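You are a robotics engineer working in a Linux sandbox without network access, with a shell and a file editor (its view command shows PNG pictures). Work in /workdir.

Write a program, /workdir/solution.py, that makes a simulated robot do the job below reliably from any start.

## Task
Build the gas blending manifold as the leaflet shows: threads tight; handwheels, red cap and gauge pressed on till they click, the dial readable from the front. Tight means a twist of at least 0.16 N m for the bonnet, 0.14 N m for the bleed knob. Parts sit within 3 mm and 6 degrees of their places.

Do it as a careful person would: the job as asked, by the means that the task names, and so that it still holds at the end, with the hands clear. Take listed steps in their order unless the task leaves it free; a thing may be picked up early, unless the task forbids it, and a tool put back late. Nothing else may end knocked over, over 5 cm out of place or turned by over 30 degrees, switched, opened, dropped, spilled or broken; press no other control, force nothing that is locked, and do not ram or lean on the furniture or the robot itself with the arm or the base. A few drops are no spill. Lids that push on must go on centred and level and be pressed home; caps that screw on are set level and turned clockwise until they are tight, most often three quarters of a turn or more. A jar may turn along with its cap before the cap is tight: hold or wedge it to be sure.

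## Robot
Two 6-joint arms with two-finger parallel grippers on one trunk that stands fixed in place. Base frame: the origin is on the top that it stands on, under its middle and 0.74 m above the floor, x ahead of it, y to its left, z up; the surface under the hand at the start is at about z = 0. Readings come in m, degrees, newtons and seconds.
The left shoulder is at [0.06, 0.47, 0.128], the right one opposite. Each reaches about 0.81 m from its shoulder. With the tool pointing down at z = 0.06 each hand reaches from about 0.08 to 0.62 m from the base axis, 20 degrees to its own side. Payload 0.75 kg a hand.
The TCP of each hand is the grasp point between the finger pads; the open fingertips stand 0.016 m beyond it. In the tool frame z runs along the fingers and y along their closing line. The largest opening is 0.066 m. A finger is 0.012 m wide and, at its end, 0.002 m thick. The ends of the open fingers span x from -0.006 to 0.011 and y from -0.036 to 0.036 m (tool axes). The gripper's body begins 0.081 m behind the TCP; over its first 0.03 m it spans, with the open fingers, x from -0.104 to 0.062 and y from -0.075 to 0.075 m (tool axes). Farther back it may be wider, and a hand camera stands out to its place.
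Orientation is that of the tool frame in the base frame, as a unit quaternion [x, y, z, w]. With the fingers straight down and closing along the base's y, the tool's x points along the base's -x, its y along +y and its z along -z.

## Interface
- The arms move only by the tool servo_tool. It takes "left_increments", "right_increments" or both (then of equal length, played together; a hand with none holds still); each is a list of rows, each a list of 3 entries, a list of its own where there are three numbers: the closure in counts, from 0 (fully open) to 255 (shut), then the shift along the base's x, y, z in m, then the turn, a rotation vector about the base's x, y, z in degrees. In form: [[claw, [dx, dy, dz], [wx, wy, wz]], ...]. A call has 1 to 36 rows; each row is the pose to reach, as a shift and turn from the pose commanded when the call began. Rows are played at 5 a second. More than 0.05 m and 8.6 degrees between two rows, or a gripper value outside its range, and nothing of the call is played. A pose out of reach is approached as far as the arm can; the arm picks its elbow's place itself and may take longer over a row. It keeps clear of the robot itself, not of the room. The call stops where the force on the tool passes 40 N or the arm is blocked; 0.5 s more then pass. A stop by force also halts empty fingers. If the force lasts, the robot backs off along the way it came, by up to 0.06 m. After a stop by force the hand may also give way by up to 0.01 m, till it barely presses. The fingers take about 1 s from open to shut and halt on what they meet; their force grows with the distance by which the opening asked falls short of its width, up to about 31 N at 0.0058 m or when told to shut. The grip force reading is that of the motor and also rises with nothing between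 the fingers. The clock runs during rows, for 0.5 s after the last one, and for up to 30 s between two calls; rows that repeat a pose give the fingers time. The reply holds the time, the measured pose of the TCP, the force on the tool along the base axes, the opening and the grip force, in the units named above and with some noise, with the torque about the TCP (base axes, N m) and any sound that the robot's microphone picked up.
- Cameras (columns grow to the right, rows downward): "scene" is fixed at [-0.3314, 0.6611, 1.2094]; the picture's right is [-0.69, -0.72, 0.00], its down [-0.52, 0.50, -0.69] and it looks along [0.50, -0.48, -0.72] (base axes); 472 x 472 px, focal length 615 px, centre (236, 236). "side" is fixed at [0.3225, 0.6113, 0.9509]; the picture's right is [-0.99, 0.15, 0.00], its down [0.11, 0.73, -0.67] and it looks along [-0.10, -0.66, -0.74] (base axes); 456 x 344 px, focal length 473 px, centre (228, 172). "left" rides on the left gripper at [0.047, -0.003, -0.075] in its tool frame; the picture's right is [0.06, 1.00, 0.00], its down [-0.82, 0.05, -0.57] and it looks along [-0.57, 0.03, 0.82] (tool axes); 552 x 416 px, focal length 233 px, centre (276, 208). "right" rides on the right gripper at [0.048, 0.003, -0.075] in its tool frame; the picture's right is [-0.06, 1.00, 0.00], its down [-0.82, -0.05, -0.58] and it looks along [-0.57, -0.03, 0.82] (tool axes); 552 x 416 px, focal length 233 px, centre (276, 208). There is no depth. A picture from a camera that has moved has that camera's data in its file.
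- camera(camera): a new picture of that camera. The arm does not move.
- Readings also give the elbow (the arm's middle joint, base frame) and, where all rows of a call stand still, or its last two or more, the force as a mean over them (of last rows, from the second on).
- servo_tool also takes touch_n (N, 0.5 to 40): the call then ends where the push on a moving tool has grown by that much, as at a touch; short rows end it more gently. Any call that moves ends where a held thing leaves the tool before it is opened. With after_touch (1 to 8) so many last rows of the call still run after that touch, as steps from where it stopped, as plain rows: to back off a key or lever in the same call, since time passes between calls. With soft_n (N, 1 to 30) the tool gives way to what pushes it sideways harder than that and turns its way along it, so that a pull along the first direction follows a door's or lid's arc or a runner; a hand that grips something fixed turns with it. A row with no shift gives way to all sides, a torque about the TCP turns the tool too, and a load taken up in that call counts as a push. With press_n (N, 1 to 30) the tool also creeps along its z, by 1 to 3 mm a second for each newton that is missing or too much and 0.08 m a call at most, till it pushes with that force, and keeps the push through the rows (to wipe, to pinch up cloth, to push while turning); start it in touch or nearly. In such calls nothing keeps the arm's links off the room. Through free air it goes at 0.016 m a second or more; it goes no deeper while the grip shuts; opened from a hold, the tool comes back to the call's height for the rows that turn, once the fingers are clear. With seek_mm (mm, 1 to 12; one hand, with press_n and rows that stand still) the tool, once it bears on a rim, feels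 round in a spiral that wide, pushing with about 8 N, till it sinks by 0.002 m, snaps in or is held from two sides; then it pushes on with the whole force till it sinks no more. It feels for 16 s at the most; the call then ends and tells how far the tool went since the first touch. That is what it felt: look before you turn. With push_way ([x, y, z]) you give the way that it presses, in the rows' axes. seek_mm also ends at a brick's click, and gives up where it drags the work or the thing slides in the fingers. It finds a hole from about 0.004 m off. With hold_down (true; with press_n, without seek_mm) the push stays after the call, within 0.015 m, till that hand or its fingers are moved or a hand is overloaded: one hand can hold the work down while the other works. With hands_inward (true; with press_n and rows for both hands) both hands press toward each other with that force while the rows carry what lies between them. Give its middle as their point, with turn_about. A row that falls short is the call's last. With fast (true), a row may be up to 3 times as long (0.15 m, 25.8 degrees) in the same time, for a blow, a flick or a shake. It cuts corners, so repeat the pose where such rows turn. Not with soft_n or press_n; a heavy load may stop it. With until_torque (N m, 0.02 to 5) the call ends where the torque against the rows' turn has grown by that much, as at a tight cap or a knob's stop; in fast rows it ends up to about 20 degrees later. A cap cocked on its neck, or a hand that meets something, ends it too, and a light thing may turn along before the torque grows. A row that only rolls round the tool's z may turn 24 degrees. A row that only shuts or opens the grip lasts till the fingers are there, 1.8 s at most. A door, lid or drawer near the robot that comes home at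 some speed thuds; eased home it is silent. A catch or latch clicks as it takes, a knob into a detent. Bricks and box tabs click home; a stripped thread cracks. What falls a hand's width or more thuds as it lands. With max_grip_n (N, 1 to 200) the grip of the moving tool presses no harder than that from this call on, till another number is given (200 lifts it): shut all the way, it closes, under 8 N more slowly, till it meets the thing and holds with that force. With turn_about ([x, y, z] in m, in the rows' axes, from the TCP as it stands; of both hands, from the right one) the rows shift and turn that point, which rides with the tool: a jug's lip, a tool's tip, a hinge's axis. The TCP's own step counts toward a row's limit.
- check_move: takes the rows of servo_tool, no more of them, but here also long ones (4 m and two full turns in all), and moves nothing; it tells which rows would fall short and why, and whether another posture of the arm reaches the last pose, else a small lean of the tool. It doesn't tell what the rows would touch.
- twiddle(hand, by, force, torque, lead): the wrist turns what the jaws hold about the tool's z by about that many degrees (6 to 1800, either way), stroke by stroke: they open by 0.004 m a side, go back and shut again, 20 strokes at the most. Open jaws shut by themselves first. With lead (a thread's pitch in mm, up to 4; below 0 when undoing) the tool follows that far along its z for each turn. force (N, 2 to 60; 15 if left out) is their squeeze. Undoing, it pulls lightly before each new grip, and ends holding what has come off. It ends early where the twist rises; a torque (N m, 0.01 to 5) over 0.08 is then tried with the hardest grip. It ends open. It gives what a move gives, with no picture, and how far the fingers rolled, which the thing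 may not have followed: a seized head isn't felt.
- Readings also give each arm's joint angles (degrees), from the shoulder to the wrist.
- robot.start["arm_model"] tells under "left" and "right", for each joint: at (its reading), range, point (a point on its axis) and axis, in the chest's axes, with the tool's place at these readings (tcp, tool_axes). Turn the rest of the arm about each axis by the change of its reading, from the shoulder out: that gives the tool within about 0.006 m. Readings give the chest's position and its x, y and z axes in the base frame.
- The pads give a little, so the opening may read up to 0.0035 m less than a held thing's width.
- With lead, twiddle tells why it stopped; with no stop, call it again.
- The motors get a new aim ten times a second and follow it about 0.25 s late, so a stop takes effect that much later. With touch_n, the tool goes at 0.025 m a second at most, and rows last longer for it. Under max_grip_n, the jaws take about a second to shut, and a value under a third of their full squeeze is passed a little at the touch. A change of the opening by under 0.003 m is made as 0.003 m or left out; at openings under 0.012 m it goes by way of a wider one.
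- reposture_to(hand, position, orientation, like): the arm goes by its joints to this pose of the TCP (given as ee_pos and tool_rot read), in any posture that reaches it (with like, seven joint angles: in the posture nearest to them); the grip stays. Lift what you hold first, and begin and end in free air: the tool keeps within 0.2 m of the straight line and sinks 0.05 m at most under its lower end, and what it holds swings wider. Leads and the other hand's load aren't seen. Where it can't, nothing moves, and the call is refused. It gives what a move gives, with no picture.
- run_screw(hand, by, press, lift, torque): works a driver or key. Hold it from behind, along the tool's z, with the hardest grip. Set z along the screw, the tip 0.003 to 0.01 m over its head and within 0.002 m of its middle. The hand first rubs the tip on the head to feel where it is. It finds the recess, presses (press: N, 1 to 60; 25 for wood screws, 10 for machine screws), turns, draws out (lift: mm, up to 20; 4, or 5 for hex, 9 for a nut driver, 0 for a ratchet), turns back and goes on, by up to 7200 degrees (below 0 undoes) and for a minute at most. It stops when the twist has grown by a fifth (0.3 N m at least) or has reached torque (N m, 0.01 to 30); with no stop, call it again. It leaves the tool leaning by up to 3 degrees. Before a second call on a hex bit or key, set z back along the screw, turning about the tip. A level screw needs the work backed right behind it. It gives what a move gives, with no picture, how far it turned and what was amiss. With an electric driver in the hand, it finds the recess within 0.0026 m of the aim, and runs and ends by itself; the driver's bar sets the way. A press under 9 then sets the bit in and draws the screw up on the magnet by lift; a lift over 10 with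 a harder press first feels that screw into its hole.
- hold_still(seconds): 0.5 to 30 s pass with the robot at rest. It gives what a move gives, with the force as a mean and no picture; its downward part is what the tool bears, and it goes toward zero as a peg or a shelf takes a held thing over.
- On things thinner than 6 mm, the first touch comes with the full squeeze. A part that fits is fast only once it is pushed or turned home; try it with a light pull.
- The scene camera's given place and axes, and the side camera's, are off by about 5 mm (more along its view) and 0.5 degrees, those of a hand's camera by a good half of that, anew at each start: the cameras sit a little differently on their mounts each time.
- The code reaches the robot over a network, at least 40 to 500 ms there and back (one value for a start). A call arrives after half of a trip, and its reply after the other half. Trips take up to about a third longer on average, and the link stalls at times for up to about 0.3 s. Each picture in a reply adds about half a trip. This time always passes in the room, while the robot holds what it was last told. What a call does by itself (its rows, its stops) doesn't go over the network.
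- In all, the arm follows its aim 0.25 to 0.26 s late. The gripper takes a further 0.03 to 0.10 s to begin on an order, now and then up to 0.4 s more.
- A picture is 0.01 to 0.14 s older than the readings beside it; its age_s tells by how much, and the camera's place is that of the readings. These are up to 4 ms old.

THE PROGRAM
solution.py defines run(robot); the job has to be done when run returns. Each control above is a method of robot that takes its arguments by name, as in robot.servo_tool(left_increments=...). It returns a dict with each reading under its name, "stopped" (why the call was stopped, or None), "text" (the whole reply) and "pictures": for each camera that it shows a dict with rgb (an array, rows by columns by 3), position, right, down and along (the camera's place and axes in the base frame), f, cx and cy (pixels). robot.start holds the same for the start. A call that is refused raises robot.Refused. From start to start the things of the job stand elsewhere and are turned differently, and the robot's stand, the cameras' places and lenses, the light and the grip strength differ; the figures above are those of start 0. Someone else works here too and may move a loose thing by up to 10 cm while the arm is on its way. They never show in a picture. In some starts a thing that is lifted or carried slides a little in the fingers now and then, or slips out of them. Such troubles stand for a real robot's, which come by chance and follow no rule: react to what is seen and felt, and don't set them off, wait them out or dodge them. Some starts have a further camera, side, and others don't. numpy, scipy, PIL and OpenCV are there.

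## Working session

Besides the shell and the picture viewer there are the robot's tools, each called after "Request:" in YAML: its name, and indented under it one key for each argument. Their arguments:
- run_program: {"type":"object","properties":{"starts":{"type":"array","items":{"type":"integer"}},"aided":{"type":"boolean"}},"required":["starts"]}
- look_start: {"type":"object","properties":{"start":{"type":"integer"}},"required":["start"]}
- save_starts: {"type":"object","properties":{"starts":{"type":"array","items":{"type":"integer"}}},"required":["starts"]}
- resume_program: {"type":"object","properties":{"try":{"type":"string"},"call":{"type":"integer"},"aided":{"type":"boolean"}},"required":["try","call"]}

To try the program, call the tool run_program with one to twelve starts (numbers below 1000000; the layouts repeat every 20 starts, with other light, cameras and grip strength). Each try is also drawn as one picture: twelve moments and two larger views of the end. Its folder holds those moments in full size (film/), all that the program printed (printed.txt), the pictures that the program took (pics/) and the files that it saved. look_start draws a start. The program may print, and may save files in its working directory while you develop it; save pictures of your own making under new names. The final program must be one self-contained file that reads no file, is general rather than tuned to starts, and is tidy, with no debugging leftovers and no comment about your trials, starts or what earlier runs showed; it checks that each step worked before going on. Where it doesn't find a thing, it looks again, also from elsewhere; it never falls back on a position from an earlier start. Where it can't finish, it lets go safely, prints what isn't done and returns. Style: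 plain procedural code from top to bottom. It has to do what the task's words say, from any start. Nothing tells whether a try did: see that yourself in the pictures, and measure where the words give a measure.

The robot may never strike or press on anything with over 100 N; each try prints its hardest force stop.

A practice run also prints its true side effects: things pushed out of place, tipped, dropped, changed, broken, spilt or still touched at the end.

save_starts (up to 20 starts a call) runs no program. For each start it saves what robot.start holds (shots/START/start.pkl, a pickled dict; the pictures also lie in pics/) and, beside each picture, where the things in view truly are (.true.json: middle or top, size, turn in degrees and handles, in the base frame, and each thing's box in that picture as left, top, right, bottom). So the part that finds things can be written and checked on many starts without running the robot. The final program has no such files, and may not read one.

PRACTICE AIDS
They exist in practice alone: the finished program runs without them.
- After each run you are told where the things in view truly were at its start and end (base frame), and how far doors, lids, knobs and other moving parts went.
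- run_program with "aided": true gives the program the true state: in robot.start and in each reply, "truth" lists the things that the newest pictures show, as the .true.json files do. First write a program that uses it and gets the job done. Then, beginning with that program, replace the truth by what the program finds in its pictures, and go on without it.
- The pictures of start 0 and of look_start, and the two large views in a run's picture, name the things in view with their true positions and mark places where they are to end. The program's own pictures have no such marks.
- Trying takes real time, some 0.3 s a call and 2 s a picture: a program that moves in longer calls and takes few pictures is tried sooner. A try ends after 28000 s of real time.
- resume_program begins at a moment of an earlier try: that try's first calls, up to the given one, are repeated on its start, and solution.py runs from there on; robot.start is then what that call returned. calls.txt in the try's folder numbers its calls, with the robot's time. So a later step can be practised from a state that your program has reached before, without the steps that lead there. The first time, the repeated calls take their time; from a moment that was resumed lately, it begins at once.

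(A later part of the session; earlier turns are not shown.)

```bash
cd /workdir && cat src/c_models.py src/d_arm.py
```

```text
# ---------------------------------------------------------------- the shapes of the kit and the fingers

DARK, LIGHT, ANY = (-1 / 3,) * 3, (1 / 3,) * 3, (0, 0, 0)
COOL, BLUE, BRASS = (-0.8, 0, 1), (-1, -0.3, 1.3), (0.5, 0.5, -1)
GREEN, ORANGE, RED = (-1, 1, 0), (1, 0, -1), (1, -0.7, -0.3)

BODY_TOP, BOSS_TOP, NIPPLE_TOP, MAT_TOP = 47.0, 58.7, 65.0, 8.0
VALVES = {"air": 48.0, "oxygen": -15.0, "helium": -78.0}
WHEELS = {"air": "black wheel", "oxygen": "green wheel", "helium": "orange wheel"}
BLEED, OUTLET, GAUGE = 102.0, 143.0, -139.0


def lathe(profile, tint, weight=1.0, group=None, y=0.0):
    """A round solid or marking from (radius, height) pairs."""
    return loft([circle(0, y, z, r) for r, z in profile], tint, group, weight, spacing=1.0)


def underside(radius, height, tint):
    """A round marking that faces down."""
    return loft([circle(0, 0, height, radius)[::-1]], tint, spacing=1.0)


def box(x, y, low, high, tint):
    return loft([rectangle(-x, x, -y, y, low), rectangle(-x, x, -y, y, high)], tint, weight=0.5)


def label(valve, tint):
    return loft([rectangle(-42.9, -26.9, VALVES[valve] - 26, VALVES[valve] + 26, 11)], tint, spacing=1.5)


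def block_shape():
    """The bare block: x points to its back and y from the gauge to the outlet."""
    body = box(20.9, 160.7, 10.9, BODY_TOP, BLUE)
    body["weights"] *= (body["points"][:, 2] > BODY_TOP - 0.1) & (body["points"][:, 0] > -20.8)
    solids = [box(47.7, 167.3, 6.6, 10.9, COOL), body,
              label("air", DARK), label("oxygen", GREEN), label("helium", ORANGE)]
    for y, r in [(y, 9.9) for y in VALVES.values()] + [(BLEED, 4.9)]:
        solids.append(lathe([(r, BODY_TOP), (r, BOSS_TOP - 1), (r - 1, BOSS_TOP)], BRASS, y=y))
    for y in OUTLET, GAUGE:
        solids += [lathe([(8.5, BODY_TOP), (8.5, 52)], ANY, 0.2, y, y),
                   lathe([(4.6, 52), (4.6, NIPPLE_TOP - 1), (3.6, NIPPLE_TOP)], ANY, 0.2, y, y),
                   lathe([(1.8, NIPPLE_TOP + 0.05)], DARK, y=y)]
    return solids


def mat_shape(half_width, pockets):
    """An empty mat with the nests that hold its smallest parts."""
    solids = [loft([rectangle(-114.9, 114.9, -half_width, half_width, MAT_TOP - 0.8)], COOL, weight=0.7)]
    for kind, x, y, _ in pockets:
        if kind in NESTS:
            radius, height = NESTS[kind]
            solids += moved([lathe([(radius, 0), (radius, height)], ANY, 0.4)], shift(x, y, MAT_TOP))
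    return solids


def wheel_shape(tint, hub):
    return [lathe([(16.7, 0), (20, 5), (20, 16.6), (16.7, 20)], tint, 0.3), lathe([(8.95, 20.05)], hub),
            underside(4.5, -0.05, ANY)]


SHAPES = {
    "seat": [lathe([(5.3, 1.2), (5.8, 1.7), (5.8, 18.35), (5.3, 18.85)], ANY), lathe([(3.1, 18)], DARK),
             lathe([(5.5, 18.7)], LIGHT, 0.6), lathe([(4.7, 0), (4.7, 1.2)], COOL)],
    "stem": [lathe([(7, 4.75), (7, 7.8)], ANY, 0.6, 0), lathe([(4.35, 7.8), (4.35, 32), (3.6, 32.7)], ANY, 0.6, 0),
             lathe([(2.7, 0), (2.7, 4.75)], ANY, 0.6, 0), lathe([(3.45, 32.75)], ANY), lathe([(7, 7.7)], ANY, 0.6)],
    "packing": [lathe([(7.35, 0.2), (7.75, 0.6), (7.75, 4.3), (7.35, 4.7)], ANY), lathe([(5, 4.5)], ANY)],
    "bonnet": [lathe([(13.3, 0.3), (13.5, 8), (13.5, 29.8), (12.3, 32.8), (9.4, 34)], ANY, 0.5),
               lathe([(5.3, 34.6)], ANY), underside(10.2, 0.3, ANY)],
    "black wheel": wheel_shape(DARK, ANY),
    "green wheel": wheel_shape(GREEN, (1, -1, 0)),
    "orange wheel": wheel_shape(ORANGE, (-1, 0, 1)),
    "knob": [lathe([(7.9, -0.3), (7.9, 9.5)], ANY, 1, 0), lathe([(12.05, 9.5), (12.05, 21.4)], ANY, 1, 0),
             lathe([(11.75, 21.7)], ANY), underside(5.2, -0.3, DARK), underside(7.7, -0.3, ANY)],
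    "cap": [lathe([(8.65, 0), (8.65, 4.1)], RED, 1, 0), lathe([(8.1, 4.1), (7.4, 17.6), (6.65, 18.6)], RED, 1, 0),
            underside(4.8, 0, DARK)],
    "gauge": [lathe([(10.5, 0), (10.5, 16.5)], ANY, 0.3, 0), lathe([(24.7, 25), (24.7, 44.65)], DARK, 1, 0),
              lathe([(21.45, 43.8)], LIGHT), underside(22, 23.5, LIGHT), underside(5, 0, DARK)],
}

# Each mat: its half width, and its pockets as (kind of part, x, y, height of the part's foot).
MATS = {
    "valve mat": (84.8, [(kind, x, y, MAT_TOP + lift) for y in (-55, 0, 55)
                         for kind, x, lift in (("seat", -72, 0), ("stem", -14, 0), ("packing", 46, 9.2))]
                  + [("knob", 92, 35, MAT_TOP), ("cap", 92, -35, MAT_TOP)]),
    "manifold mat": (94.9, [("bonnet", -72, y, MAT_TOP) for y in (62, 0, -62)]
                     + [("orange wheel", -8, 62, MAT_TOP), ("black wheel", -8, 0, MAT_TOP),
                        ("green wheel", -8, -62, MAT_TOP), ("gauge", 66, 0, MAT_TOP)]),
}

NESTS = {"seat": (10.5, 3.4), "stem": (7.0, 5.0), "packing": (6.2, 9.2), "gauge": (15.0, 5.5)}

# For each kind of part: the width and the height at which the fingers' ends grip it, and the tool's usual lean.
GRIPS = {"seat": (11.4, 11.5, 30), "stem": (8.6, 16.0, 30), "packing": (15.2, -2.5, 30), "bonnet": (26.8, 18.0, 0),
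         "knob": (23.6, 12.5, 30), "cap": (15.0, 9.5, 30), "gauge": (49.4, 30.0, 0),
         **{wheel: (39.5, 6.0, 0) for wheel in WHEELS.values()}}

# For each kind of part, heights of its foot over the table: where it would first meet the block, where it
# may catch on a rim, below which it has passed all rims, where it is set down, and where it ends.
HEIGHTS = {"seat": (58.7, 58.2, 54.0, 51.0, 48.7), "stem": (67.7, 67.7, 65.0, 63.7, 63.2),
           "packing": (96.2, 96.2, 92.0, 75.0, 71.0), "bonnet": (96.2, 64.5, 54.5, 51.8, 47.5),
           "knob": (58.7, 58.7, 56.3, 54.4, 47.0), "cap": (65.0, 64.0, 58.5, 53.0, 52.3),
           "gauge": (65.0, 64.0, 57.5, 52.5, 52.0),
           **{wheel: (96.2, 96.0, 89.0, 83.4, 82.0) for wheel in WHEELS.values()}}

# For each threaded part: its pitch, and the middle and half the width of the hand's strokes (degrees).
THREADS = {"bonnet": (1.6, 30, 105), "knob": (1.25, 90, 45)}
DROPPED_IN = ("seat", "stem", "packing")

# For each kind of part, the height of the middle of what the fingers hold.
MIDDLES = {"seat": 13.0, "stem": 20.0, "packing": 2.4, "bonnet": 17.0, "knob": 15.5, "cap": 10.0, "gauge": 35.0,
           **{wheel: 10.0 for wheel in WHEELS.values()}}

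# For each kind of part, the tilts at which it can come to rest.
TILTS = {"seat": (0, 90, 180), "stem": (0, 96), "packing": (0,), "bonnet": (0, 90, 180), "knob": (0, 90, 180),
         "cap": (0, 93, 180), "gauge": (0, 56, 90, 180), **{wheel: (0, 90, 180) for wheel in WHEELS.values()}}

FINGER_TIP = np.array([(-1.3, 0, 16), (8.7, 0, 16), (8.7, 1, 16), (-1.3, 1, 16)])
FINGER_ROOT = np.array([(-23.7, 6.2, -45), (20.7, 6.2, -45), (20.7, 29, -45), (-23.7, 29, -45)])


def finger_pair(rings, opening, **options):
    rings = np.array(rings) + [0, opening / 2, 0]
    return [loft((rings * [1, side, 1])[:, ::side], **options) for side in (1, -1)]


def finger_shape(opening):
    """The ends of the fingers in the tool's axes."""
    solids = finger_pair([FINGER_TIP + 0.55 * (FINGER_ROOT - FINGER_TIP), FINGER_TIP], opening,
                         tint=DARK, group="fingers", spacing=0.8)
    return [dict(s, weights=s["weights"] * (s["points"][:, 2] > -16)) for s in solids]


def hand_screens(opening):
    """All of the hand that hides things from its camera, in the tool's axes."""
    return (finger_pair([FINGER_TIP + 1.3 * (FINGER_ROOT - FINGER_TIP), FINGER_TIP], opening, spacing=100)
            + finger_pair([rectangle(-26, 30, 5, 60, z) for z in (-70, -46)], opening, spacing=100))


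# The gripper's body, its camera and the wrist, in the tool's axes.
HAND_BODY = [loft([rectangle(x0, x1, -y, y, z) for z in heights], spacing=50) for x0, x1, y, heights in
             [(-104, 62, 75, (-111, -81)), (30, 62, 22, (-81, -68)), (-50, 50, 50, (-230, -111))]]


# ---------------------------------------------------------------- the arm

SHOULDER = np.array([60.0, -470.0, 128.2])
LINKS = [(2, (0, 0, 0)), (1, (60, 0, 300)), (1, (0, 0, 300)), (2, (0, 0, 0)), (1, (0, 0, 200)), (2, (0, 0, 0))]
PLAY = np.array([0.14, 0.6, 0.4, 0.04, 0.12, 0.2])
SAG = np.array([0.0, -0.2, 0.0, 0.0, -0.85, 0.0])
RANGES = np.array([(-170, 170), (-100, 68), (24, 172), (-150, 150), (14, 122), (-165, 165)])
LENS = shift(47.6, 2.9, -75.2) @ turn(2, 93.45) @ turn(0, -35.12)


def forward(joints, with_slopes=False):
    """The right tool's pose at these joint angles, and how it changes with each of them."""
    pose, points, axes = shift(*SHOULDER), [], []
    for angle, (axis, link) in zip(joints, LINKS):
        points.append(pose[:3, 3])
        axes.append(pose[:3, axis])
        pose = pose @ turn(axis, angle) @ shift(*link)
    if not with_slopes:
        return pose
    return pose, np.c_[np.radians(np.cross(axes, pose[:3, 3] - points)), axes].T


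def backward(pose, joints):
    """The joint angles for a pose that lie nearest to the given ones."""
    for _ in range(40):
        now, slopes = forward(joints, True)
        step = np.linalg.solve(slopes.T @ slopes + 1e-5 * np.eye(6), slopes.T @ gap(now, pose))
        joints = joints + step.clip(-15, 15)
        if np.abs(step).max() < 1e-4:
            return joints
    raise OutOfReach("a pose is out of reach")


def bearing(pose):
    """The direction in which a pose lies from the shoulder."""
    return np.degrees(np.arctan2(pose[1, 3] - SHOULDER[1], pose[0, 3] - SHOULDER[0]))


def posture(pose):
    """The joint angles for a pose, or None where they would come near a limit."""
    if np.linalg.norm(carry(pose, (0, 0, -200)) - SHOULDER) > 602:
        return None
    roll = wrap(bearing(pose) - heading(pose @ turn(2, 90)) + 90)
    try:
        joints = backward(pose, np.array([bearing(pose), 0, 90, 0, 80, roll]))
    except OutOfReach:
        return None
    return joints if (joints > RANGES[:, 0]).all() and (joints < RANGES[:, 1]).all() else None


def upright(x, y, z, yaw, lean=0.0):
    """A tool pose that points down, or leans its tip towards the yaw's direction."""
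    return shift(x, y, z) @ turn(2, yaw) @ turn(1, 180 - lean)


def tool_pose(rig):
    return forward(rig.joints + rig.offsets)


def take_reading(rig, reply):
    pose = shift(*1000 * np.array(reply["right_ee_pos"]))
    pose[:3, :3] = Rotation.from_quat(reply["right_tool_rot"]).as_matrix()
    rig.joints = backward(pose, np.delete(reply["right_joint angles"], 2))
    rig.opening = 1000 * reply["right_grip_width"]
    rig.clicked = rig.clicked or "snap" in reply.get("text", "")
    rig.reply = reply
    return reply


def play_rows(rig, aims, claws=None, **options):
    """Commands a series of joint angles, as steps from the command that stands."""
    start, rows = forward(rig.joints + rig.slack + SAG), []
    for aim, claw in zip(aims, claws or [rig.claw] * len(aims)):
        step = gap(start, forward(aim + SAG))
        rows.append([int(claw), (step[:3] / 1000).tolist(), step[3:].tolist()])
    try:
        return take_reading(rig, rig.robot.servo_tool(right_increments=rows, **options))
    except rig.robot.Refused as refusal:
        raise Trouble(f"a move was refused ({refusal})") from refusal


def route(rig, goals, stride, swing):
    """Joint readings along straight lines through the goals."""
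    pose, joints, path = tool_pose(rig), rig.joints + rig.offsets, [rig.joints]
    for goal in goals:
        way = gap(pose, goal)
        count = int(max(np.linalg.norm(way[:3]) / stride, np.linalg.norm(way[3:]) / swing)) + 1
        for share in np.arange(1, count + 1) / count:
            between = shift(*pose[:3, 3]) @ nudge(share * way) @ shift(*-pose[:3, 3]) @ pose
            joints = backward(between, joints)
            path.append(joints - rig.offsets)
        pose = goal


def lead(path):
    """Commands for a path that run ahead of each joint by its friction."""
    return path[1:] + PLAY * np.clip(np.diff(path, axis=0) / 0.01, -1, 1)


def follow(rig, aims, goal, trust, **options):
    """Commands joint angles that are to lead to a goal.

    The share of the miss that trust gives is put down to the arm, and the next move makes up for it.
    """
    for first in range(0, len(aims), 36):
        some = aims[first:first + 36]
        reply = play_rows(rig, some, **options)
        rig.slack = some[-1] - rig.joints
        if reply["stopped"]:
            rig.slack = -SAG
            if "until_torque" in options and "torque" in reply["stopped"]:
                return reply
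            raise Trouble("the arm was stopped: " + reply["stopped"])
    rig.slack -= trust * (goal - rig.joints)
    return reply


def move(rig, *goals, stride=30.0, relax=True, trust=1.0, **options):
    """Moves through the goals; relaxed, it leaves the joints unstrained, so that they do not creep."""
    path = route(rig, goals, stride, 18.0 if "fast" in options else 6.5)
    aims = list(lead(path))
    return follow(rig, aims + [aims[-1], aims[-1], path[-1]] * relax, path[-1], trust, **options)


def sink(rig, goal, point, trust=0.4):
    """A short, exact move down to a goal, for the sake of one point of the tool.

    Shoulder and elbow never turn back, as their friction would spoil the move; the wrist makes up for them.
    """
    joints = rig.joints + rig.offsets
    pose, slopes = forward(joints, True)
    slopes[:3] += np.radians(np.cross(slopes[3:].T, pose[:3, :3] @ point)).T
    slopes *= np.array([3, 3, 2, 1, 1, 1])[:, None]
    least = [-np.inf, 0, 0, -np.inf, -np.inf, -np.inf]
    step = lsq_linear(slopes, slopes @ (backward(goal, joints) - joints), (least, np.inf), "bvls").x
    play = PLAY * np.clip(step / 0.01, -1, 1)
    play[1:3] = PLAY[1:3]
    count = int(np.linalg.norm(gap(pose, goal)[:3]) / 6) + 1
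    aims = [rig.joints + play + step * (i + 1) / count for i in range(count)]
    return follow(rig, aims, rig.joints + step, trust)


def travel(rig, *goals):
    """Moves to distant poses, and turns the wrist the way that its joints allow."""
    joints = posture(goals[0])
    if joints is None:
        raise OutOfReach("a pose is out of reach")
    count, stations = int(np.abs(joints - rig.joints).max() / 40) + 1, []
    for share in np.arange(1, count) / count:
        stations.append(forward(rig.joints + share * (joints - rig.joints)))
        stations[-1][:3, 3] = ((1 - share) * tool_pose(rig) + share * goals[0])[:3, 3]
    return move(rig, *stations, *goals)


def claw_counts(opening):
    return round(255 * (1 - min(opening, 66) / 66))


def set_claw(rig, opening, **options):
    """Eases the joints, then opens or shuts the fingers."""
    aim, before = rig.joints, rig.claw
    rig.claw = claw_counts(opening)
    reply = play_rows(rig, [aim] * 4, [before, before, rig.claw, rig.claw], **options)
    rig.slack = aim - rig.joints
    return reply


def lift(rig, height, **options):
    return move(rig, shift(0, 0, height) @ tool_pose(rig), **options)
```

```bash
cd /workdir && cat src/e_look.py src/f_survey.py src/g_plan.py
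```

```text
# ---------------------------------------------------------------- looking

def look(rig):
    """A new picture of the hand's camera, with the camera's place as calibrated."""
    view = make_view(rig.robot.camera(camera="right")["pictures"]["right"])
    tool = view["read"] @ inv(LENS)
    rig.biases.append((tool - forward(rig.joints))[:3, 3])
    view["joints"] = backward(shift(*-np.median(rig.biases, axis=0)) @ tool, rig.joints)
    rig.joints, rig.slack = view["joints"], rig.slack + rig.joints - view["joints"]
    view["camera"] = tool_pose(rig) @ rig.lens
    view["screens"] = moved(hand_screens(rig.opening), inv(rig.lens))
    view["load"] = [s for part in rig.parts if part.holder == "hand"
                    for s in moved(SHAPES[part.kind], inv(rig.lens) @ part.pose, margin=1.5)]
    return view


def best_fit(view, solids, guesses, *settings, **options):
    fits = [fit_outline(view, solids, guess, *settings, **options) for guess in guesses]
    return max(fits, key=lambda fit: fit["share"] * min(fit["length"], 150))


def calibrate_lens(rig, view):
    """Finds where the camera sits on the hand from the outline of the fingers."""
    solids, guess, steps = finger_shape(rig.opening), inv(LENS), np.arange(-9, 9.1, 1.5)
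    moves = np.array([shift(x, y, z) for x in steps for y in steps for z in steps[::2]])
    scores = outline_scores(view, outline(view, solids, guess), moves, 2.0)
    fit = best_fit(view, solids, moves[np.argsort(-scores)[:3]] @ guess, (5, 5, 5, 0.3, 0.3, 0.3), (5, 3, 2))
    if fit["share"] > 0.7:
        rig.lens = inv(fit["pose"])
        view["camera"] = tool_pose(rig) @ rig.lens
        view["screens"] = moved(hand_screens(rig.opening), fit["pose"])
    return fit["share"] > 0.7


def candidates(view, solids, middle, span, step, yaws, count):
    """The likeliest distinct poses (in the camera's axes) of a thing that stands round a pose, with scores."""
    seen = inv(view["camera"]) @ middle
    line = outline(view, solids, seen, whole=True)
    thin = np.flatnonzero(line["weights"] > 0)
    line = {key: values[thin[::len(thin) // 120 + 1]] for key, values in line.items()}
    steps = np.arange(-span, span + 0.1, step)
    places = np.array([(x, y, yaw) for x in steps for y in steps for yaw in yaws])
    poses = np.array([turn(2, yaw) for yaw in yaws] * len(steps) ** 2)
    poses[:, :2, 3] = places[:, :2]
    poses = seen @ poses
    blur = round(2.4 * step * view["f"] / np.linalg.norm(seen[:3, 3])) / 4
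    scores, found = outline_scores(view, line, poses @ inv(seen), blur), []
    for _ in range(count):
        best = scores.argmax()
        found.append((scores[best], poses[best]))
        scores[np.abs(places - places[best]).max(1) < 2.5 * step] = -1
    return found


def thing_shape(rig, name):
    """A mat or the block with the parts that are known to be on it."""
    solids = list(rig.bare[name])
    for part in rig.parts:
        if part.holder == name:
            solids += moved(SHAPES[part.kind], part.pose, group=id(part))
    return solids


def level(pose):
    return shift(pose[0, 3], pose[1, 3], 0) @ turn(2, heading(pose))


def calibrate_arm(rig):
    """Finds the errors of the joint readings, and the things' places, that agree with all sightings."""
    names = sorted({name for name, _, _ in rig.sightings})

    def places(values):
        return {name: shift(x, y, 0) @ turn(2, yaw) for name, (x, y, yaw) in zip(names, values[6:].reshape(-1, 3))}

    def misfit(values):
        poses = places(values)
        errors = [gap(forward(joints + values[:6]), poses[name] @ tool) / [1, 1, 1, 0.3, 0.3, 0.3]
                  for name, joints, tool in rig.sightings]
        return np.r_[np.ravel(errors), values[:6] / [1.5, 0.5, 0.5, 4, 2.5, 2.5]]

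    guess = [(*rig.places[name][:2, 3], heading(rig.places[name])) for name in names]
    values = least_squares(misfit, np.r_[rig.offsets, np.ravel(guess)], loss="soft_l1", f_scale=2).x
    rig.offsets = values[:6]
    rig.places.update(places(values))


def discover(rig, view, name, near, span):
    """Searches a picture for the block or a mat round a pose, and gives its pose there or None."""
    solids = thing_shape(rig, name)
    marks = solids[2:8] if name == "block" else solids
    guesses = [inv(view["camera"]) @ near]
    if span:
        guesses += [pose for _, pose in candidates(view, marks, near, span, 6.0, np.arange(-32, 33, 4), 5)]
    fit = best_fit(view, solids, guesses, (15, 15, 15, 3, 3, 4), (10, 6, 4, 3), view["screens"] + view["load"])
    pose = view["camera"] @ fit["pose"]
    keep_fit(view, fit) #dev
    if fit["share"] < 0.55 or fit["length"] < 100 or pose[2, 2] < 0.985:
        return None
    rig.places[name] = level(pose)
    return pose


def locate(rig, view, name, focus, reaches):
    """The pose of the block or a mat as this picture shows it round a point of it, or None."""
    guess = inv(view["camera"]) @ rig.places[name]
    for settings in ((2, 2, 1.5, 0.4, 0.4, 0.6), reaches), ((8, 8, 3, 0.6, 0.6, 3), (24, 12, 6, 3, 2)):
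        fit = fit_outline(view, thing_shape(rig, name), guess, *settings, view["screens"] + view["load"], focus)
        if fit["share"] > 0.5 and fit["length"] > 60:
            pose = view["camera"] @ fit["pose"]
            keep_fit(view, fit); note('sight', name, f"{fit['share']:.2f}/{fit['length']:.0f}", gap(rig.places[name] @ shift(*focus), pose @ shift(*focus))) #dev
            rig.places[name] = level(pose @ shift(*focus)) @ shift(-focus[0], -focus[1], 0)
            return pose
    note('NOT LOCATED', name, f"{fit['share']:.2f}/{fit['length']:.0f}") #dev
    return None


def dial_turn(view, pose):
    """How far the dial of a gauge (at a pose in the camera's axes) is turned, by its needle at zero."""
    needle = [(r, 0, 44.8) for r in np.arange(4, 16, 0.5)]
    tail = [(-r, side, 44.8) for r in range(4, 9) for side in (-0.6, 0, 0.6)]
    angles = np.arange(-180, 180)
    at = pixels(view, np.array([carry(pose @ turn(2, 135 + angle), needle + tail) for angle in angles]))
    light = cv2.remap(view["smooth"], at.astype(np.float32), None, cv2.INTER_LINEAR).mean(2)
    return angles[(light ** 3).mean(1).argmin()]


def fit_part(view, kind, guesses, spread, reaches=(4, 2, 2), screens=()):
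    """Fits a part's outline from guessed poses in the base frame, and gives its pose and the share found.

    The spread is along and about level axes through the part's middle, of which y is its own.
    """
    tilt = np.degrees(np.arctan2(-guesses[0][2, 0], guesses[0][2, 2]))
    inner = turn(1, tilt) @ shift(0, 0, -MIDDLES[kind])
    fit = best_fit(view, moved(SHAPES[kind], inner), inv(view["camera"]) @ np.array(guesses) @ inv(inner),
                   spread, reaches, view["screens"] + list(screens))
    pose = view["camera"] @ fit["pose"] @ inner
    if DEV.verbose: note('  fit', kind, f"{fit['share']:.2f}/{fit['length']:.0f}", gap(np.eye(4), inner @ inv(guesses[0]) @ pose @ inv(inner)), dial_turn(view, fit["pose"] @ inner) if kind == 'gauge' else ''); keep_fit(view, fit) #dev
    if kind == "gauge" and slant(pose) < 20:
        pose = pose @ turn(2, dial_turn(view, fit["pose"] @ inner))
    return pose, fit["share"] * (fit["length"] > 10)


# ---------------------------------------------------------------- getting ready

def new_rig(robot):
    """All that the program knows about the arm and the things."""
    rig = SimpleNamespace(robot=robot, offsets=np.zeros(6), slack=np.zeros(6), lens=LENS, claw=0,
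                          clicked=False, biases=[], places={}, sightings=[], parts=[], bare={"block": block_shape()})
    for name, (half_width, pockets) in MATS.items():
        rig.bare[name] = mat_shape(half_width, pockets)
        rig.parts += [SimpleNamespace(kind=kind, holder=name, pose=shift(x, y, z), last_rest=(name, shift(x, y, z)),
                                      stray=False, in_place=False) for kind, x, y, z in pockets]
    take_reading(rig, robot.start)
    return rig


def park_left_arm(rig):
    """Takes the left hand out of the right arm's way."""
    way = np.array([0.35, 0.47, 0.3]) - rig.reply["left_ee_pos"]
    if way[1] > 0.1:
        count = int(np.linalg.norm(way) / 0.04) + 1
        rig.robot.servo_tool(left_increments=[[0, (way * (i + 1) / count).tolist(), [0, 0, 0]] for i in range(count)])


def calibrate_on(rig, view, name, near, span):
    """Searches a picture for the block or a mat, and calibrates the arm on it."""
    pose = discover(rig, view, name, near, span)
    if pose is not None:
        rig.sightings.append((name, view["joints"], inv(pose) @ view["camera"] @ inv(rig.lens)))
        calibrate_arm(rig)
    return pose is not None


def survey(rig):
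    """Finds the block and the mats, and calibrates the camera and the arm on the way."""
    park_left_arm(rig)
    lens_known = False
    spots = [(320, -250), (280, -150), (280, -350), (350, -200), (250, -250)]
    for x, y in spots:
        move(rig, upright(x, y, 250, 0))
        view = look(rig)
        lens_known = lens_known or calibrate_lens(rig, view)
        if lens_known and calibrate_on(rig, view, "block", shift(x, y, 0), 130):
            break
    else:
        raise Trouble("the block was not found")
    block = rig.places["block"]
    for y, yaw, lean in (60, 0, 20), (-60, 0, 0), (0, 50, 10):
        move(rig, block @ upright(10, y, 150, yaw, lean))
        calibrate_on(rig, look(rig), "block", rig.places["block"], 0)
    for name, side, yaw, lean in ("valve mat", 1, 50, 15), ("manifold mat", -1, 0, 0):
        for x, y in (0, 280), (0, 220), (-60, 280), (60, 280), (0, 340):
            middle = shift(block[0, 3] + x, block[1, 3] + side * y, 0)
            move(rig, middle @ upright(0, 0, 200, yaw, lean))
            if calibrate_on(rig, look(rig), name, middle, 90):
                break
        else:
            raise Trouble(f"the {name} was not found")


# ---------------------------------------------------------------- choosing poses of the hand

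CARRY_HEIGHT = 125.0


def obstacles(rig, spared=None):
    """Points all over the block, the nests and the parts that are not in the hand."""
    solids = [s for name in rig.places for s in moved(rig.bare[name], rig.places[name])]
    solids += [s for part in rig.parts if part.holder in rig.places and part is not spared
               for s in moved(SHAPES[part.kind], rig.places[part.holder] @ part.pose)]
    return np.vstack([s["points"][::2] for s in solids if not s["flat"]])


def floor_height(rig, point):
    """The height of what lies under a point: the block, its plate, a mat or the table."""
    tops = [("block", 21, 161, BODY_TOP), ("block", 48, 167, 10.9)]
    for name, x, y, height in tops + [(name, 115, half_width, MAT_TOP) for name, (half_width, _) in MATS.items()]:
        if (np.abs(carry(inv(rig.places[name]), point)[:2]) < (x, y)).all():
            return height
    return 0.0


def risk(rig, pose, hand, points):
    """A cost for how near the hand at a pose comes to the points, the floor and the room round the work."""
    points = carry(inv(pose), points)
    room = min((points @ s["normals"].T - s["offsets"]).max(1).min() for s in hand)
    body = carry(pose, np.vstack([s["points"] for s in HAND_BODY]))
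    lowest = body[body[:, 2].argmin()]
    room = min(room, lowest[2] - min(floor_height(rig, lowest), MAT_TOP) - 3)
    middle = np.mean([rig.places[name][0, 3] for name in MATS])
    beyond = (np.abs(body[:, 0] - middle) - 0.4 * body[:, 2]).max() - 160
    return 30 * max(0.0, 2 - room) + 2 * max(0.0, beyond)


def choose(rig, options, opening, spared=None, rise=0.0):
    """Of options that are a cost and tool poses, the cheapest whose poses are clear and in reach, also when raised."""
    points, hand, best, least = obstacles(rig, spared), hand_screens(opening) + HAND_BODY, None, np.inf
    for option in sorted(options, key=lambda option: option[0]):
        cost, *poses = option
        if cost < least and all(posture(shift(0, 0, z) @ pose) is not None for pose in poses for z in (0, rise)):
            cost += sum(risk(rig, pose, hand, points) for pose in poses)
            if cost < least:
                best, least = option, cost
    if best is None:
        raise OutOfReach("no pose of the hand reaches there")
    note('  chose', round(least), 'of which risk', round(least - best[0]), 'at', best[1][:3, 3], 'yaw', round(wrap(heading(best[1] @ turn(2, 90)) - 90)), 'lean', round(np.degrees(np.arctan2(-best[1][2, 0], -best[1][2, 2]))), posture(best[1]).round()) #dev
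    return best[1]


def raised(pose):
    """The pose over a tool pose from which the empty hand can pass over everything."""
    return shift(0, 0, max(0.0, CARRY_HEIGHT + 10 - pose[2, 3])) @ pose


def rise_clear(rig):
    """Lifts the hand straight up till it, and what it holds, can pass over everything."""
    held = [carry(part.pose, s["points"]) for part in rig.parts if part.holder == "hand" for s in SHAPES[part.kind]]
    low = carry(tool_pose(rig), np.vstack([FINGER_TIP] + held))[:, 2].min()
    if low < CARRY_HEIGHT - 15:
        lift(rig, CARRY_HEIGHT - 5 - low, stride=15)


def behind_block(rig, camera, points):
    """Which points the block's body hides from a camera."""
    body = moved(rig.bare["block"][1:2], inv(camera) @ rig.places["block"])[0]
    return entry_depth(body, carry(inv(camera), points), 0.0) < 0.98


def overlook(rig, spot, distance, aslant=False):
    """A picture of a spot from above or aslant, with the spot in the part that the open fingers leave free."""
    back = shift(0.21 * distance - 47.6, 0, 75 - 0.98 * distance)
    ahead = bearing(shift(*spot))
    goals = [(abs(abs(yaw) - 80 * aslant) + 3 * abs(lean - 30 * aslant), upright(*spot, ahead + yaw, lean) @ back)
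             for yaw in (0, -40, 40, -80, 80) for lean in (-12, 0, 15, 30, 45)]
    around = np.add(spot, rectangle(-12, 12, -12, 12, 0))
    goal = choose(rig, [(cost + 40 * behind_block(rig, goal @ LENS, around).sum(), goal, raised(goal))
                        for cost, goal in goals], 66)
    rise_clear(rig)
    if all(part.holder != "hand" for part in rig.parts):
        rig.claw = 0
    travel(rig, raised(goal), goal)
    return look(rig)


def rediscover(rig, name):
    """Looks for the block or a mat round the place where it was last seen, and gives the picture and its pose."""
    last = rig.places[name]
    for x, y in (0, 0), (-70, 0), (70, 0), (0, -90), (0, 90):
        near = shift(x, y, 0) @ last
        view = overlook(rig, near[:3, 3], 300)
        place = discover(rig, view, name, near, 110)
        if place is not None:
            return view, place
    raise Trouble(f"the {name} was not found")
```

```bash
cd /workdir && cat src/h_find.py src/i_hand.py
```

```text
# ---------------------------------------------------------------- keeping track of the loose parts

def resting(kind, tilt):
    """The pose of a part that rests at a tilt, with its middle over the origin."""
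    pose = turn(1, tilt) @ shift(0, 0, -MIDDLES[kind])
    return shift(0, 0, -min(carry(pose, s["points"])[:, 2].min() for s in SHAPES[kind])) @ pose


def lose(part, pose, why):
    part.holder, part.pose, part.in_place = None, pose, False
    raise Trouble(f"the {part.kind} {why}")


def screens_round(rig, view, part, name, place):
    """What of the block or a mat, and of the other parts on it, can hide a part."""
    solids = moved(rig.bare[name], np.eye(4), margin=0.0)
    for other in rig.parts:
        if other.holder == name and other is not part and not other.in_place:
            solids += moved(SHAPES[other.kind], other.pose, margin=1.0)
    return moved([s for s in solids if not s["flat"]], inv(view["camera"]) @ place)


def sight_part(rig, view, part, name, pose, place):
    """Fits a part that should rest at a pose on the block or a mat; a stray one is first sought round that pose."""
    guesses = [place @ pose]
    if part.stray:
        frame = level(guesses[0] @ shift(0, 0, MIDDLES[part.kind]))
        inner = inv(frame) @ guesses[0]
        found = candidates(view, moved(SHAPES[part.kind], inner), frame, 9, 1.5, np.arange(-16, 17, 8), 3)
        guesses += [view["camera"] @ seen @ inner for _, seen in found]
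    spread = (1.5, 1.5, 0.7, 1, 1, 5) if part.stray else (1, 1, 0.1, 0.5, 0.5, 0.1)
    return fit_part(view, part.kind, guesses, spread, screens=screens_round(rig, view, part, name, place))


def check_loose_parts(rig, view, name, place):
    """Makes sure that the loose parts on a mat, as far as the picture shows their places, are still there."""
    for part in rig.parts:
        if part.holder == name and not part.in_place:
            solids, seen = SHAPES[part.kind], inv(view["camera"]) @ place @ part.pose
            screens = view["screens"] + screens_round(rig, view, part, name, place)
            shown = outline(view, solids, seen, screens)["weights"].sum()
            if shown > max(12, 0.5 * outline(view, solids, seen, whole=True)["weights"].sum()):
                DEV.verbose = False #dev
                _, share = sight_part(rig, view, part, name, part.pose, place)
                DEV.verbose = True; DEV.shares.append((len(DEV.views) - 1, part.kind, round(float(share), 2))) #dev
                if share < 0.3:
                    lose(part, place @ part.pose, "is not where it was")


def mask_known(rig, view):
    """A copy of a picture in which the edges of the block, the mats and the known parts do not count."""
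    free = np.ones_like(view["free"])
    height, width = free.shape
    for name, place in rig.places.items():
        for s in moved(thing_shape(rig, name), inv(view["camera"]) @ place):
            p = s["points"]
            shown = (p[:, 2] > 15) & (((p * s["one"]).sum(1) < 0) | ((p * s["other"]).sum(1) < 0))
            at = pixels(view, p[shown]).round().astype(np.int32)
            if s["radius"] < 40 and len(at) > 2:
                cv2.fillConvexPoly(free, cv2.convexHull(at), 0)
            at = at[(at >= 0).all(1) & (at < (width, height)).all(1)]
            free[at[:, 1], at[:, 0]] = 0
    return dict(view, free=cv2.erode(free, np.ones((5, 5), np.uint8)))


def spot_part(rig, view, part, middles, span, step, count, propped=False):
    """Where a picture may show a part round some points, as (share, pose), the likeliest first.

    The part is taken to rest on level ground, or else to be propped up at any tilt.
    """
    eye, taken, guesses = view["camera"][:3, 3], obstacles(rig, part)[::3], []
    for tilt in range(10, min(180, max(TILTS[part.kind]) + 40), 20) if propped else TILTS[part.kind]:
        for yaw in np.linspace(0, 360, round(23 * np.sin(np.radians(tilt))) + 1, endpoint=False):
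            lying = turn(2, yaw) @ resting(part.kind, tilt)
            solids = moved(SHAPES[part.kind], lying)
            for middle in middles:
                frame = shift(*middle[:2], floor_height(rig, middle))
                guesses += [(score, (view["camera"] @ pose)[:3, 3], tilt, lying)
                            for score, pose in candidates(view, solids, frame, span, step, [0], 2)]
    found, tried = [], []
    DEV.verbose = False #dev
    for _, point, tilt, lying in sorted(guesses, key=lambda guess: -guess[0]):
        point = eye + (point - eye) * (floor_height(rig, point) - eye[2]) / (point[2] - eye[2])
        if sum(np.linalg.norm(point - other) < 10 and tilt == same for other, same in tried) >= 4:
            continue
        pose = shift(*point) @ lying
        inner = carry(inv(pose), taken)
        if not propped and any(((inner @ s["normals"].T - s["offsets"]).max(1) < -6).any() for s in SHAPES[part.kind]):
            continue
        tried.append((point, tilt))
        spread = (5, 5, 6, 8, 8, 8) if propped else (3, 3, 0.3, 0.3, 0.3, 8 if tilt % 180 else 0.1)
        found.append(fit_part(view, part.kind, [pose], spread, (6, 4, 2, 2) if propped else (4, 2, 2))[::-1])
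        if len(found) == count:
            break
    DEV.verbose = True; note('  spotted', [(round(float(h[0]), 2), carry(h[1], (0, 0, MIDDLES[part.kind])).round().tolist(), round(slant(h[1]))) for h in sorted(found, key=lambda hit: -hit[0])[:5]]) #dev
    return sorted(found, key=lambda hit: -hit[0])


def examine(rig, part, point):
    """The pose of a part near a point on which close pictures from two sides agree best, as (share, pose)."""
    views, poses = [], []
    for aslant in False, True:
        views.append(mask_known(rig, overlook(rig, point, 160, aslant)))
        hits = [(share, 0.06 * propped, pose) for propped in (False, True)
                for share, pose in spot_part(rig, views[-1], part, [point], 15, 1.5, 16, propped)[:6]]
        if not poses:
            share, _, pose = max(hits, key=lambda hit: hit[0] - hit[1])
            point = carry(pose, (0, 0, MIDDLES[part.kind]))
            if share < 0.45:
                return 0.0, pose
        poses += [hit[1:] for hit in hits]
    DEV.verbose = False #dev
    shares = [np.mean([fit_part(view, part.kind, [pose], (2, 2, 0.5, 1, 1, 3), (5, 3, 2))[1] for view in views]) - doubt
              for doubt, pose in poses]
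    DEV.verbose = True; note('  agreed', [(round(float(s), 2), 'P' * bool(p[0]), round(slant(p[1])), round(np.degrees(np.arctan2(p[1][1, 2], p[1][0, 2]))), round(carry(p[1], (0, 0, MIDDLES[part.kind]))[2])) for s, p in sorted(zip(shares, poses), key=lambda h: -h[0])[:7]]) #dev
    return max(shares), poses[np.argmax(shares)][1]


def hidden_corners(rig, view, cells):
    """For each square cell of the table, how many of its corners a picture does not show well."""
    corners = (cells[:, None] + rectangle(-30, 30, -30, 30, 10)).reshape(-1, 3)
    seen = carry(inv(view["camera"]), corners)
    hidden = (np.abs(pixels(view, seen) - view["centre"]) > view["centre"]).any(1)
    hidden |= np.linalg.norm(seen, axis=1) > 390
    for screen in view["screens"]:
        hidden |= entry_depth(screen, seen, 0.0) < 1
    return (hidden | behind_block(rig, view["camera"], corners)).reshape(-1, 4).sum(1)


def search(rig, part):
    """Searches the table for a part, outwards from where it was lost, and gives its pose.

    The longer the search has lasted, the less clear a sighting it settles for.
    """
    lost = part.pose[:3, 3] * (1, 1, 0)
    middle = np.mean([rig.places[name][:3, 3] for name in MATS], axis=0)
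    cells = [middle + (x, y, 0) for x in range(-240, 241, 60) for y in range(-540, 541, 60)]
    cells = np.array([lost] + sorted(cells, key=lambda cell: np.linalg.norm(cell - lost)))
    checked, best, needed = [], (0.0, None), 0.62
    while len(cells):
        hidden = np.minimum(np.arange(len(cells)), 1)
        with suppress(OutOfReach):
            view = mask_known(rig, overlook(rig, cells[0], 290))
            hidden *= hidden_corners(rig, view, cells)
            fresh = 0
            for share, pose in spot_part(rig, view, part, cells[hidden < 3], 30, 3.0, 60):
                point = carry(pose, (0, 0, MIDDLES[part.kind]))
                if share > 0.38 and fresh < 4 and all(np.linalg.norm(point - other) > 15 for other in checked):
                    checked, fresh = checked + [point], fresh + 1
                    with suppress(OutOfReach):
                        best = max(best, examine(rig, part, point), key=lambda hit: hit[0])
                if best[0] > needed:
                    return best[1]
            needed = max(0.45, needed - 0.035)
        cells = cells[hidden > 0]
    raise Trouble(f"the {part.kind} was not found")


def find(rig, part):
    """Finds a lost part: where it last rested, or else anywhere on the table."""
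    name, rest = part.last_rest
    view = overlook(rig, carry(rig.places[name] @ rest, (0, 0, MIDDLES[part.kind])), 160)
    place = locate(rig, view, name, rest[:3, 3], (6, 3, 2))
    pose, share = sight_part(rig, view, part, name, rest, rig.places[name] if place is None else place)
    if share < 0.5:
        pose, part.stray = search(rig, part), True
        name = min(MATS, key=lambda mat: np.linalg.norm((rig.places[mat] - pose)[:3, 3]))
        place = None
    part.last_rest = part.holder, part.pose = name, inv(rig.places[name] if place is None else place) @ pose


# ---------------------------------------------------------------- taking a part

def grip_pose(kind, yaw, lean):
    """The tool's pose in the axes of an upright part that it grips."""
    contact = 5.0 if lean else 1.0 if kind in THREADS else 3.7
    return upright(0, 0, GRIPS[kind][1], yaw, lean) @ shift(-contact, 0, -16)


def upright_grips(kind, spot):
    """The tool poses, each with a cost, that grip a part which stands at a spot."""
    usual = GRIPS[kind][2]
    first = bearing(spot) - heading(spot) if usual else -heading(spot)
    yaws = [(abs(yaw) / 2, first + yaw) for yaw in range(-120, 121, 15)]
    if kind == "gauge":
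        yaws = [(abs(yaw) + 5 * (side < 0), side + yaw) for side in (90, -90) for yaw in range(-30, 31, 15)]
    return [(cost + 2 * abs(lean - usual), spot @ grip_pose(kind, yaw, lean))
            for cost, yaw in yaws for lean in (0, 20, 30, 40, 48)]


def cross_grip(kind, spot, yaw, lean, roll=0):
    """The tool's pose that grips a fallen part across its middle; at yaw 0 its tip leans to the part's top end."""
    middle = carry(spot, (0, 0, MIDDLES[kind]))
    ahead = heading(spot @ turn(2, 90)) - 90
    return shift(*middle) @ turn(2, ahead + yaw) @ turn(0, roll) @ turn(1, 180 - lean) @ shift(-3.7, 0, -12)


def fallen_grips(kind, spot):
    """The tool poses that grip a fallen part, cheapest where they lean by half of a quarter turn or of its tilt."""
    inverted, options = slant(spot) > 160, []
    for yaw in range(0, 360, 15 if inverted else 180):
        for lean in range(-52, 57, 3):
            for roll in [0] if inverted else [0, -15, 15]:
                pose = cross_grip(kind, spot, yaw, lean, roll)
                left = 180 - slant(inv(spot) @ pose) - 90 * inverted
                options.append(((left ** 2 + 0.85 * lean ** 2) / 90 + 4 * abs(roll), pose))
    return options


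def choose_grip(rig, part, spot):
    """A grip, in the axes of a part that rests at a spot, for which the hand has room."""
    opening = GRIPS[part.kind][0] + 18
    tips = np.vstack([FINGER_TIP + (0, side * opening / 2, 0) for side in (1, -1)])
    floor, options = floor_height(rig, carry(spot, (0, 0, MIDDLES[part.kind]))), []
    for cost, pose in (fallen_grips if part.fallen else upright_grips)(part.kind, spot):
        short = max(0.0, floor + 0.5 - carry(pose, tips)[:, 2].min())
        options.append((cost + (3 * short ** 2 if part.fallen else 50 * short), shift(0, 0, short) @ pose))
    return inv(spot) @ choose(rig, options, opening, part, CARRY_HEIGHT - spot[2, 3])


def squared(pose, kind):
    """A held part's pose as the flat pads leave it: midway between them and parallel to them."""
    x, _, z = carry(pose, (0, 0, MIDDLES[kind]))
    return shift(x, 0, z) @ turn(1, np.degrees(np.arctan2(pose[0, 2], pose[2, 2]))) @ shift(0, 0, -MIDDLES[kind])


def track(rig, view, part, slips, spread):
    """Corrects the held part's pose, which can only slide along the pads and swing between them."""
    if part.kind == "cap":  # the grip squeezes it out of its shape
        return
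    forth, up, swing = spread
    guesses = [tool_pose(rig) @ part.pose @ slip for slip in slips]
    pose, share = fit_part(view, part.kind, guesses, (forth, 0.02, up, 0.02, swing, 0.02), (3, 2, 2))
    if share > 0.45:
        part.pose = squared(inv(tool_pose(rig)) @ pose, part.kind)


def holds(rig, part):
    return rig.opening > GRIPS[part.kind][0] - 4.5


def check_hold(rig, part):
    if not holds(rig, part):
        raise Trouble(f"the {part.kind} slipped out of the fingers")


def review(rig, part):
    """Finds all lost parts, and makes sure from above that a part and its neighbours are where they were."""
    for other in rig.parts:
        if other.holder is None:
            find(rig, other)
    name, focus = part.holder, part.pose[:3, 3]
    view = overlook(rig, carry(rig.places[name], focus), 250)
    place = locate(rig, view, name, focus, (6, 3, 2))
    if place is None:
        view, place = rediscover(rig, name)
    check_loose_parts(rig, view, name, place)


def pick(rig, part):
    """Takes a part as it rests, and lifts it to the height for carrying."""
    name, width = part.holder, GRIPS[part.kind][0]
    spot = rig.places[name] @ part.pose
    part.fallen = slant(spot) > 20
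    grip = choose_grip(rig, part, spot)
    rig.claw = claw_counts(width + 18)
    travel(rig, shift(0, 0, max(45, CARRY_HEIGHT - spot[2, 3])) @ spot @ grip, shift(0, 0, 40) @ spot @ grip)
    for height, reaches in (9, (6, 3, 2)), (0.5, (3, 2)):
        view = look(rig)
        place = locate(rig, view, name, part.pose[:3, 3], reaches)
        if place is None:
            place = rig.places[name]
        else:
            check_loose_parts(rig, view, name, place)
        spot, share = sight_part(rig, view, part, name, part.pose, place)
        if share < 0.4:
            lose(part, place @ part.pose, "is not where it was")
        sink(rig, shift(0, 0, height) @ spot @ grip, FINGER_TIP[0], 0.7)
    for _ in range(3):
        note('   at', gap(spot @ grip, tool_pose(rig))) #dev
        if gap(spot @ grip, tool_pose(rig))[2] < 1:
            break
        sink(rig, spot @ grip, FINGER_TIP[0])
    set_claw(rig, 0)
    state(rig, 'closed') #dev
    if abs(rig.opening - width + 1) > 3:
        lose(part, spot, "was not gripped")
    part.grip_yaw = heading(inv(spot) @ tool_pose(rig) @ turn(2, 90)) - 90
    part.holder, part.pose = "hand", squared(inv(tool_pose(rig)) @ spot, part.kind)
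    track(rig, look(rig), part, [shift(x, 0, 0) for x in (0, -1.5, 1.5)],
          (1.5, 1, 1) if part.fallen else (0.7, 0.05, 0.1))
    note('in hand', gap(np.eye(4), turn(2, -part.grip_yaw) @ grip @ part.pose), part.grip_yaw) #dev
    move(rig, shift(0, 0, 15) @ tool_pose(rig), shift(0, 0, max(20, CARRY_HEIGHT - spot[2, 3])) @ tool_pose(rig),
         stride=15)
    check_hold(rig, part)


def foot_place(rig, part, axis):
    return (inv(axis) @ tool_pose(rig) @ part.pose)[:3, 3]


def lower(rig, part, axis, aim, low, step=2.5):
    """Lowers the held part, with its foot aimed beside an axis, till it is borne or low enough."""
    stalls, drag = 0, 4.0
    for _ in range(40):
        before = foot_place(rig, part, axis)[2]
        if before < low + 0.7 or stalls == 4:
            break
        down = min(step, before - low)
        force = sink(rig, axis @ shift(*aim, before - down) @ inv(part.pose), part.pose[:3, 3])["right_contact_force"][2]
        note('  down', foot_place(rig, part, axis), rig.reply['right_contact_force'], gap(axis, tool_pose(rig) @ part.pose)[3:5], extra(rig.reply)) #dev
        if before - foot_place(rig, part, axis)[2] > 0.4 * down:
            stalls, drag = 0, min(force, drag + 1)
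        else:
            stalls = 4 if force > drag + 4 else stalls + 1
    check_hold(rig, part)
    return foot_place(rig, part, axis)


def let_go(rig, part):
    set_claw(rig, GRIPS[part.kind][0] + 14)
    lift(rig, 35, stride=12)


def choose_rest(rig, part):
    """A pose for the held part on a free spot of a mat, as nearly upright as the hand can lean."""
    kind, taken, options = part.kind, obstacles(rig)[:, :2], []
    size = max(np.linalg.norm(s["points"] - (0, 0, MIDDLES[kind]), axis=1).max() for s in SHAPES[kind])
    rests = [(1.3 * tilt + 4 * off, resting(kind, tilt + off), side) for tilt in TILTS[kind]
             for off in ((0, 3) if tilt == 0 else (0,) if tilt == 180 else (0, 5, 10)) for side in (0, 180)]
    rests = [(cost, rest, turn(2, side)) for cost, rest, side in rests
             if slant(rest @ turn(2, side) @ inv(part.pose)) > 122]
    for name in MATS:
        for spot in carry(rig.places[name], [(x, y, MAT_TOP) for x in range(-75, 76, 30) for y in (-55, -27, 0, 27, 55)]):
            room = np.linalg.norm(taken - spot[:2], axis=1).min() - size
            far = np.linalg.norm(spot - tool_pose(rig)[:3, 3])
            for cost, rest, side in rests if room > 3 else []:
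                for yaw in range(0, 360, 30):
                    pose = shift(*spot) @ turn(2, yaw) @ rest
                    again = [cross_grip(kind, pose, 180, 46)] if slant(pose) > 20 else []
                    options.append((cost + far / 20 - min(room, 25), pose @ side @ inv(part.pose), *again))
    return choose(rig, options, GRIPS[kind][0] + 18, rise=CARRY_HEIGHT) @ part.pose


def set_down(rig, part):
    """Puts the held part down on a mat; where it comes to rest has to be seen anew."""
    rest = choose_rest(rig, part)
    name = min(MATS, key=lambda mat: np.linalg.norm((rig.places[mat] - rest)[:3, 3]))
    rest = inv(rig.places[name]) @ rest
    floor = shift(*carry(rest, (0, 0, MIDDLES[part.kind]))[:2], MAT_TOP)
    rise_clear(rig)
    travel(rig, *[shift(0, 0, z) @ rig.places[name] @ rest @ inv(part.pose) for z in (CARRY_HEIGHT - MAT_TOP, 25)])
    view = look(rig)
    place = locate(rig, view, name, floor[:3, 3], (6, 3, 2))
    place = rig.places[name] if place is None else place
    track(rig, view, part, [shift(x, 0, z) for x in (0, -3, 3) for z in (0, -3, 3)], (2, 2, 3))
    sole = SimpleNamespace(kind=part.kind, pose=part.pose @ inv(rest) @ floor)
    for low, step in (5, 12), (-4, 2):
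        lower(rig, sole, place @ floor, np.zeros(2), low, step)
    part.holder, part.pose, part.stray = None, place @ rest, True
    tilt = min(TILTS[part.kind], key=lambda tilt: abs(tilt - slant(rest)))
    top_end = rest[:2, 2]
    part.last_rest = name, floor @ turn(2, np.degrees(np.arctan2(*top_end[::-1]))) @ resting(part.kind, tilt)
    let_go(rig, part)


def take(rig, part):
    """Gets a part into the hand so that it can be mounted; a fallen one is first stood up, or just held so."""
    for _ in range(6):
        if part.holder != "hand":
            review(rig, part)
            pick(rig, part)
        if not part.fallen or part.kind in DROPPED_IN and slant(part.pose) > 122:
            return
        set_down(rig, part)
    raise Trouble(f"the {part.kind} could not be stood up")
```

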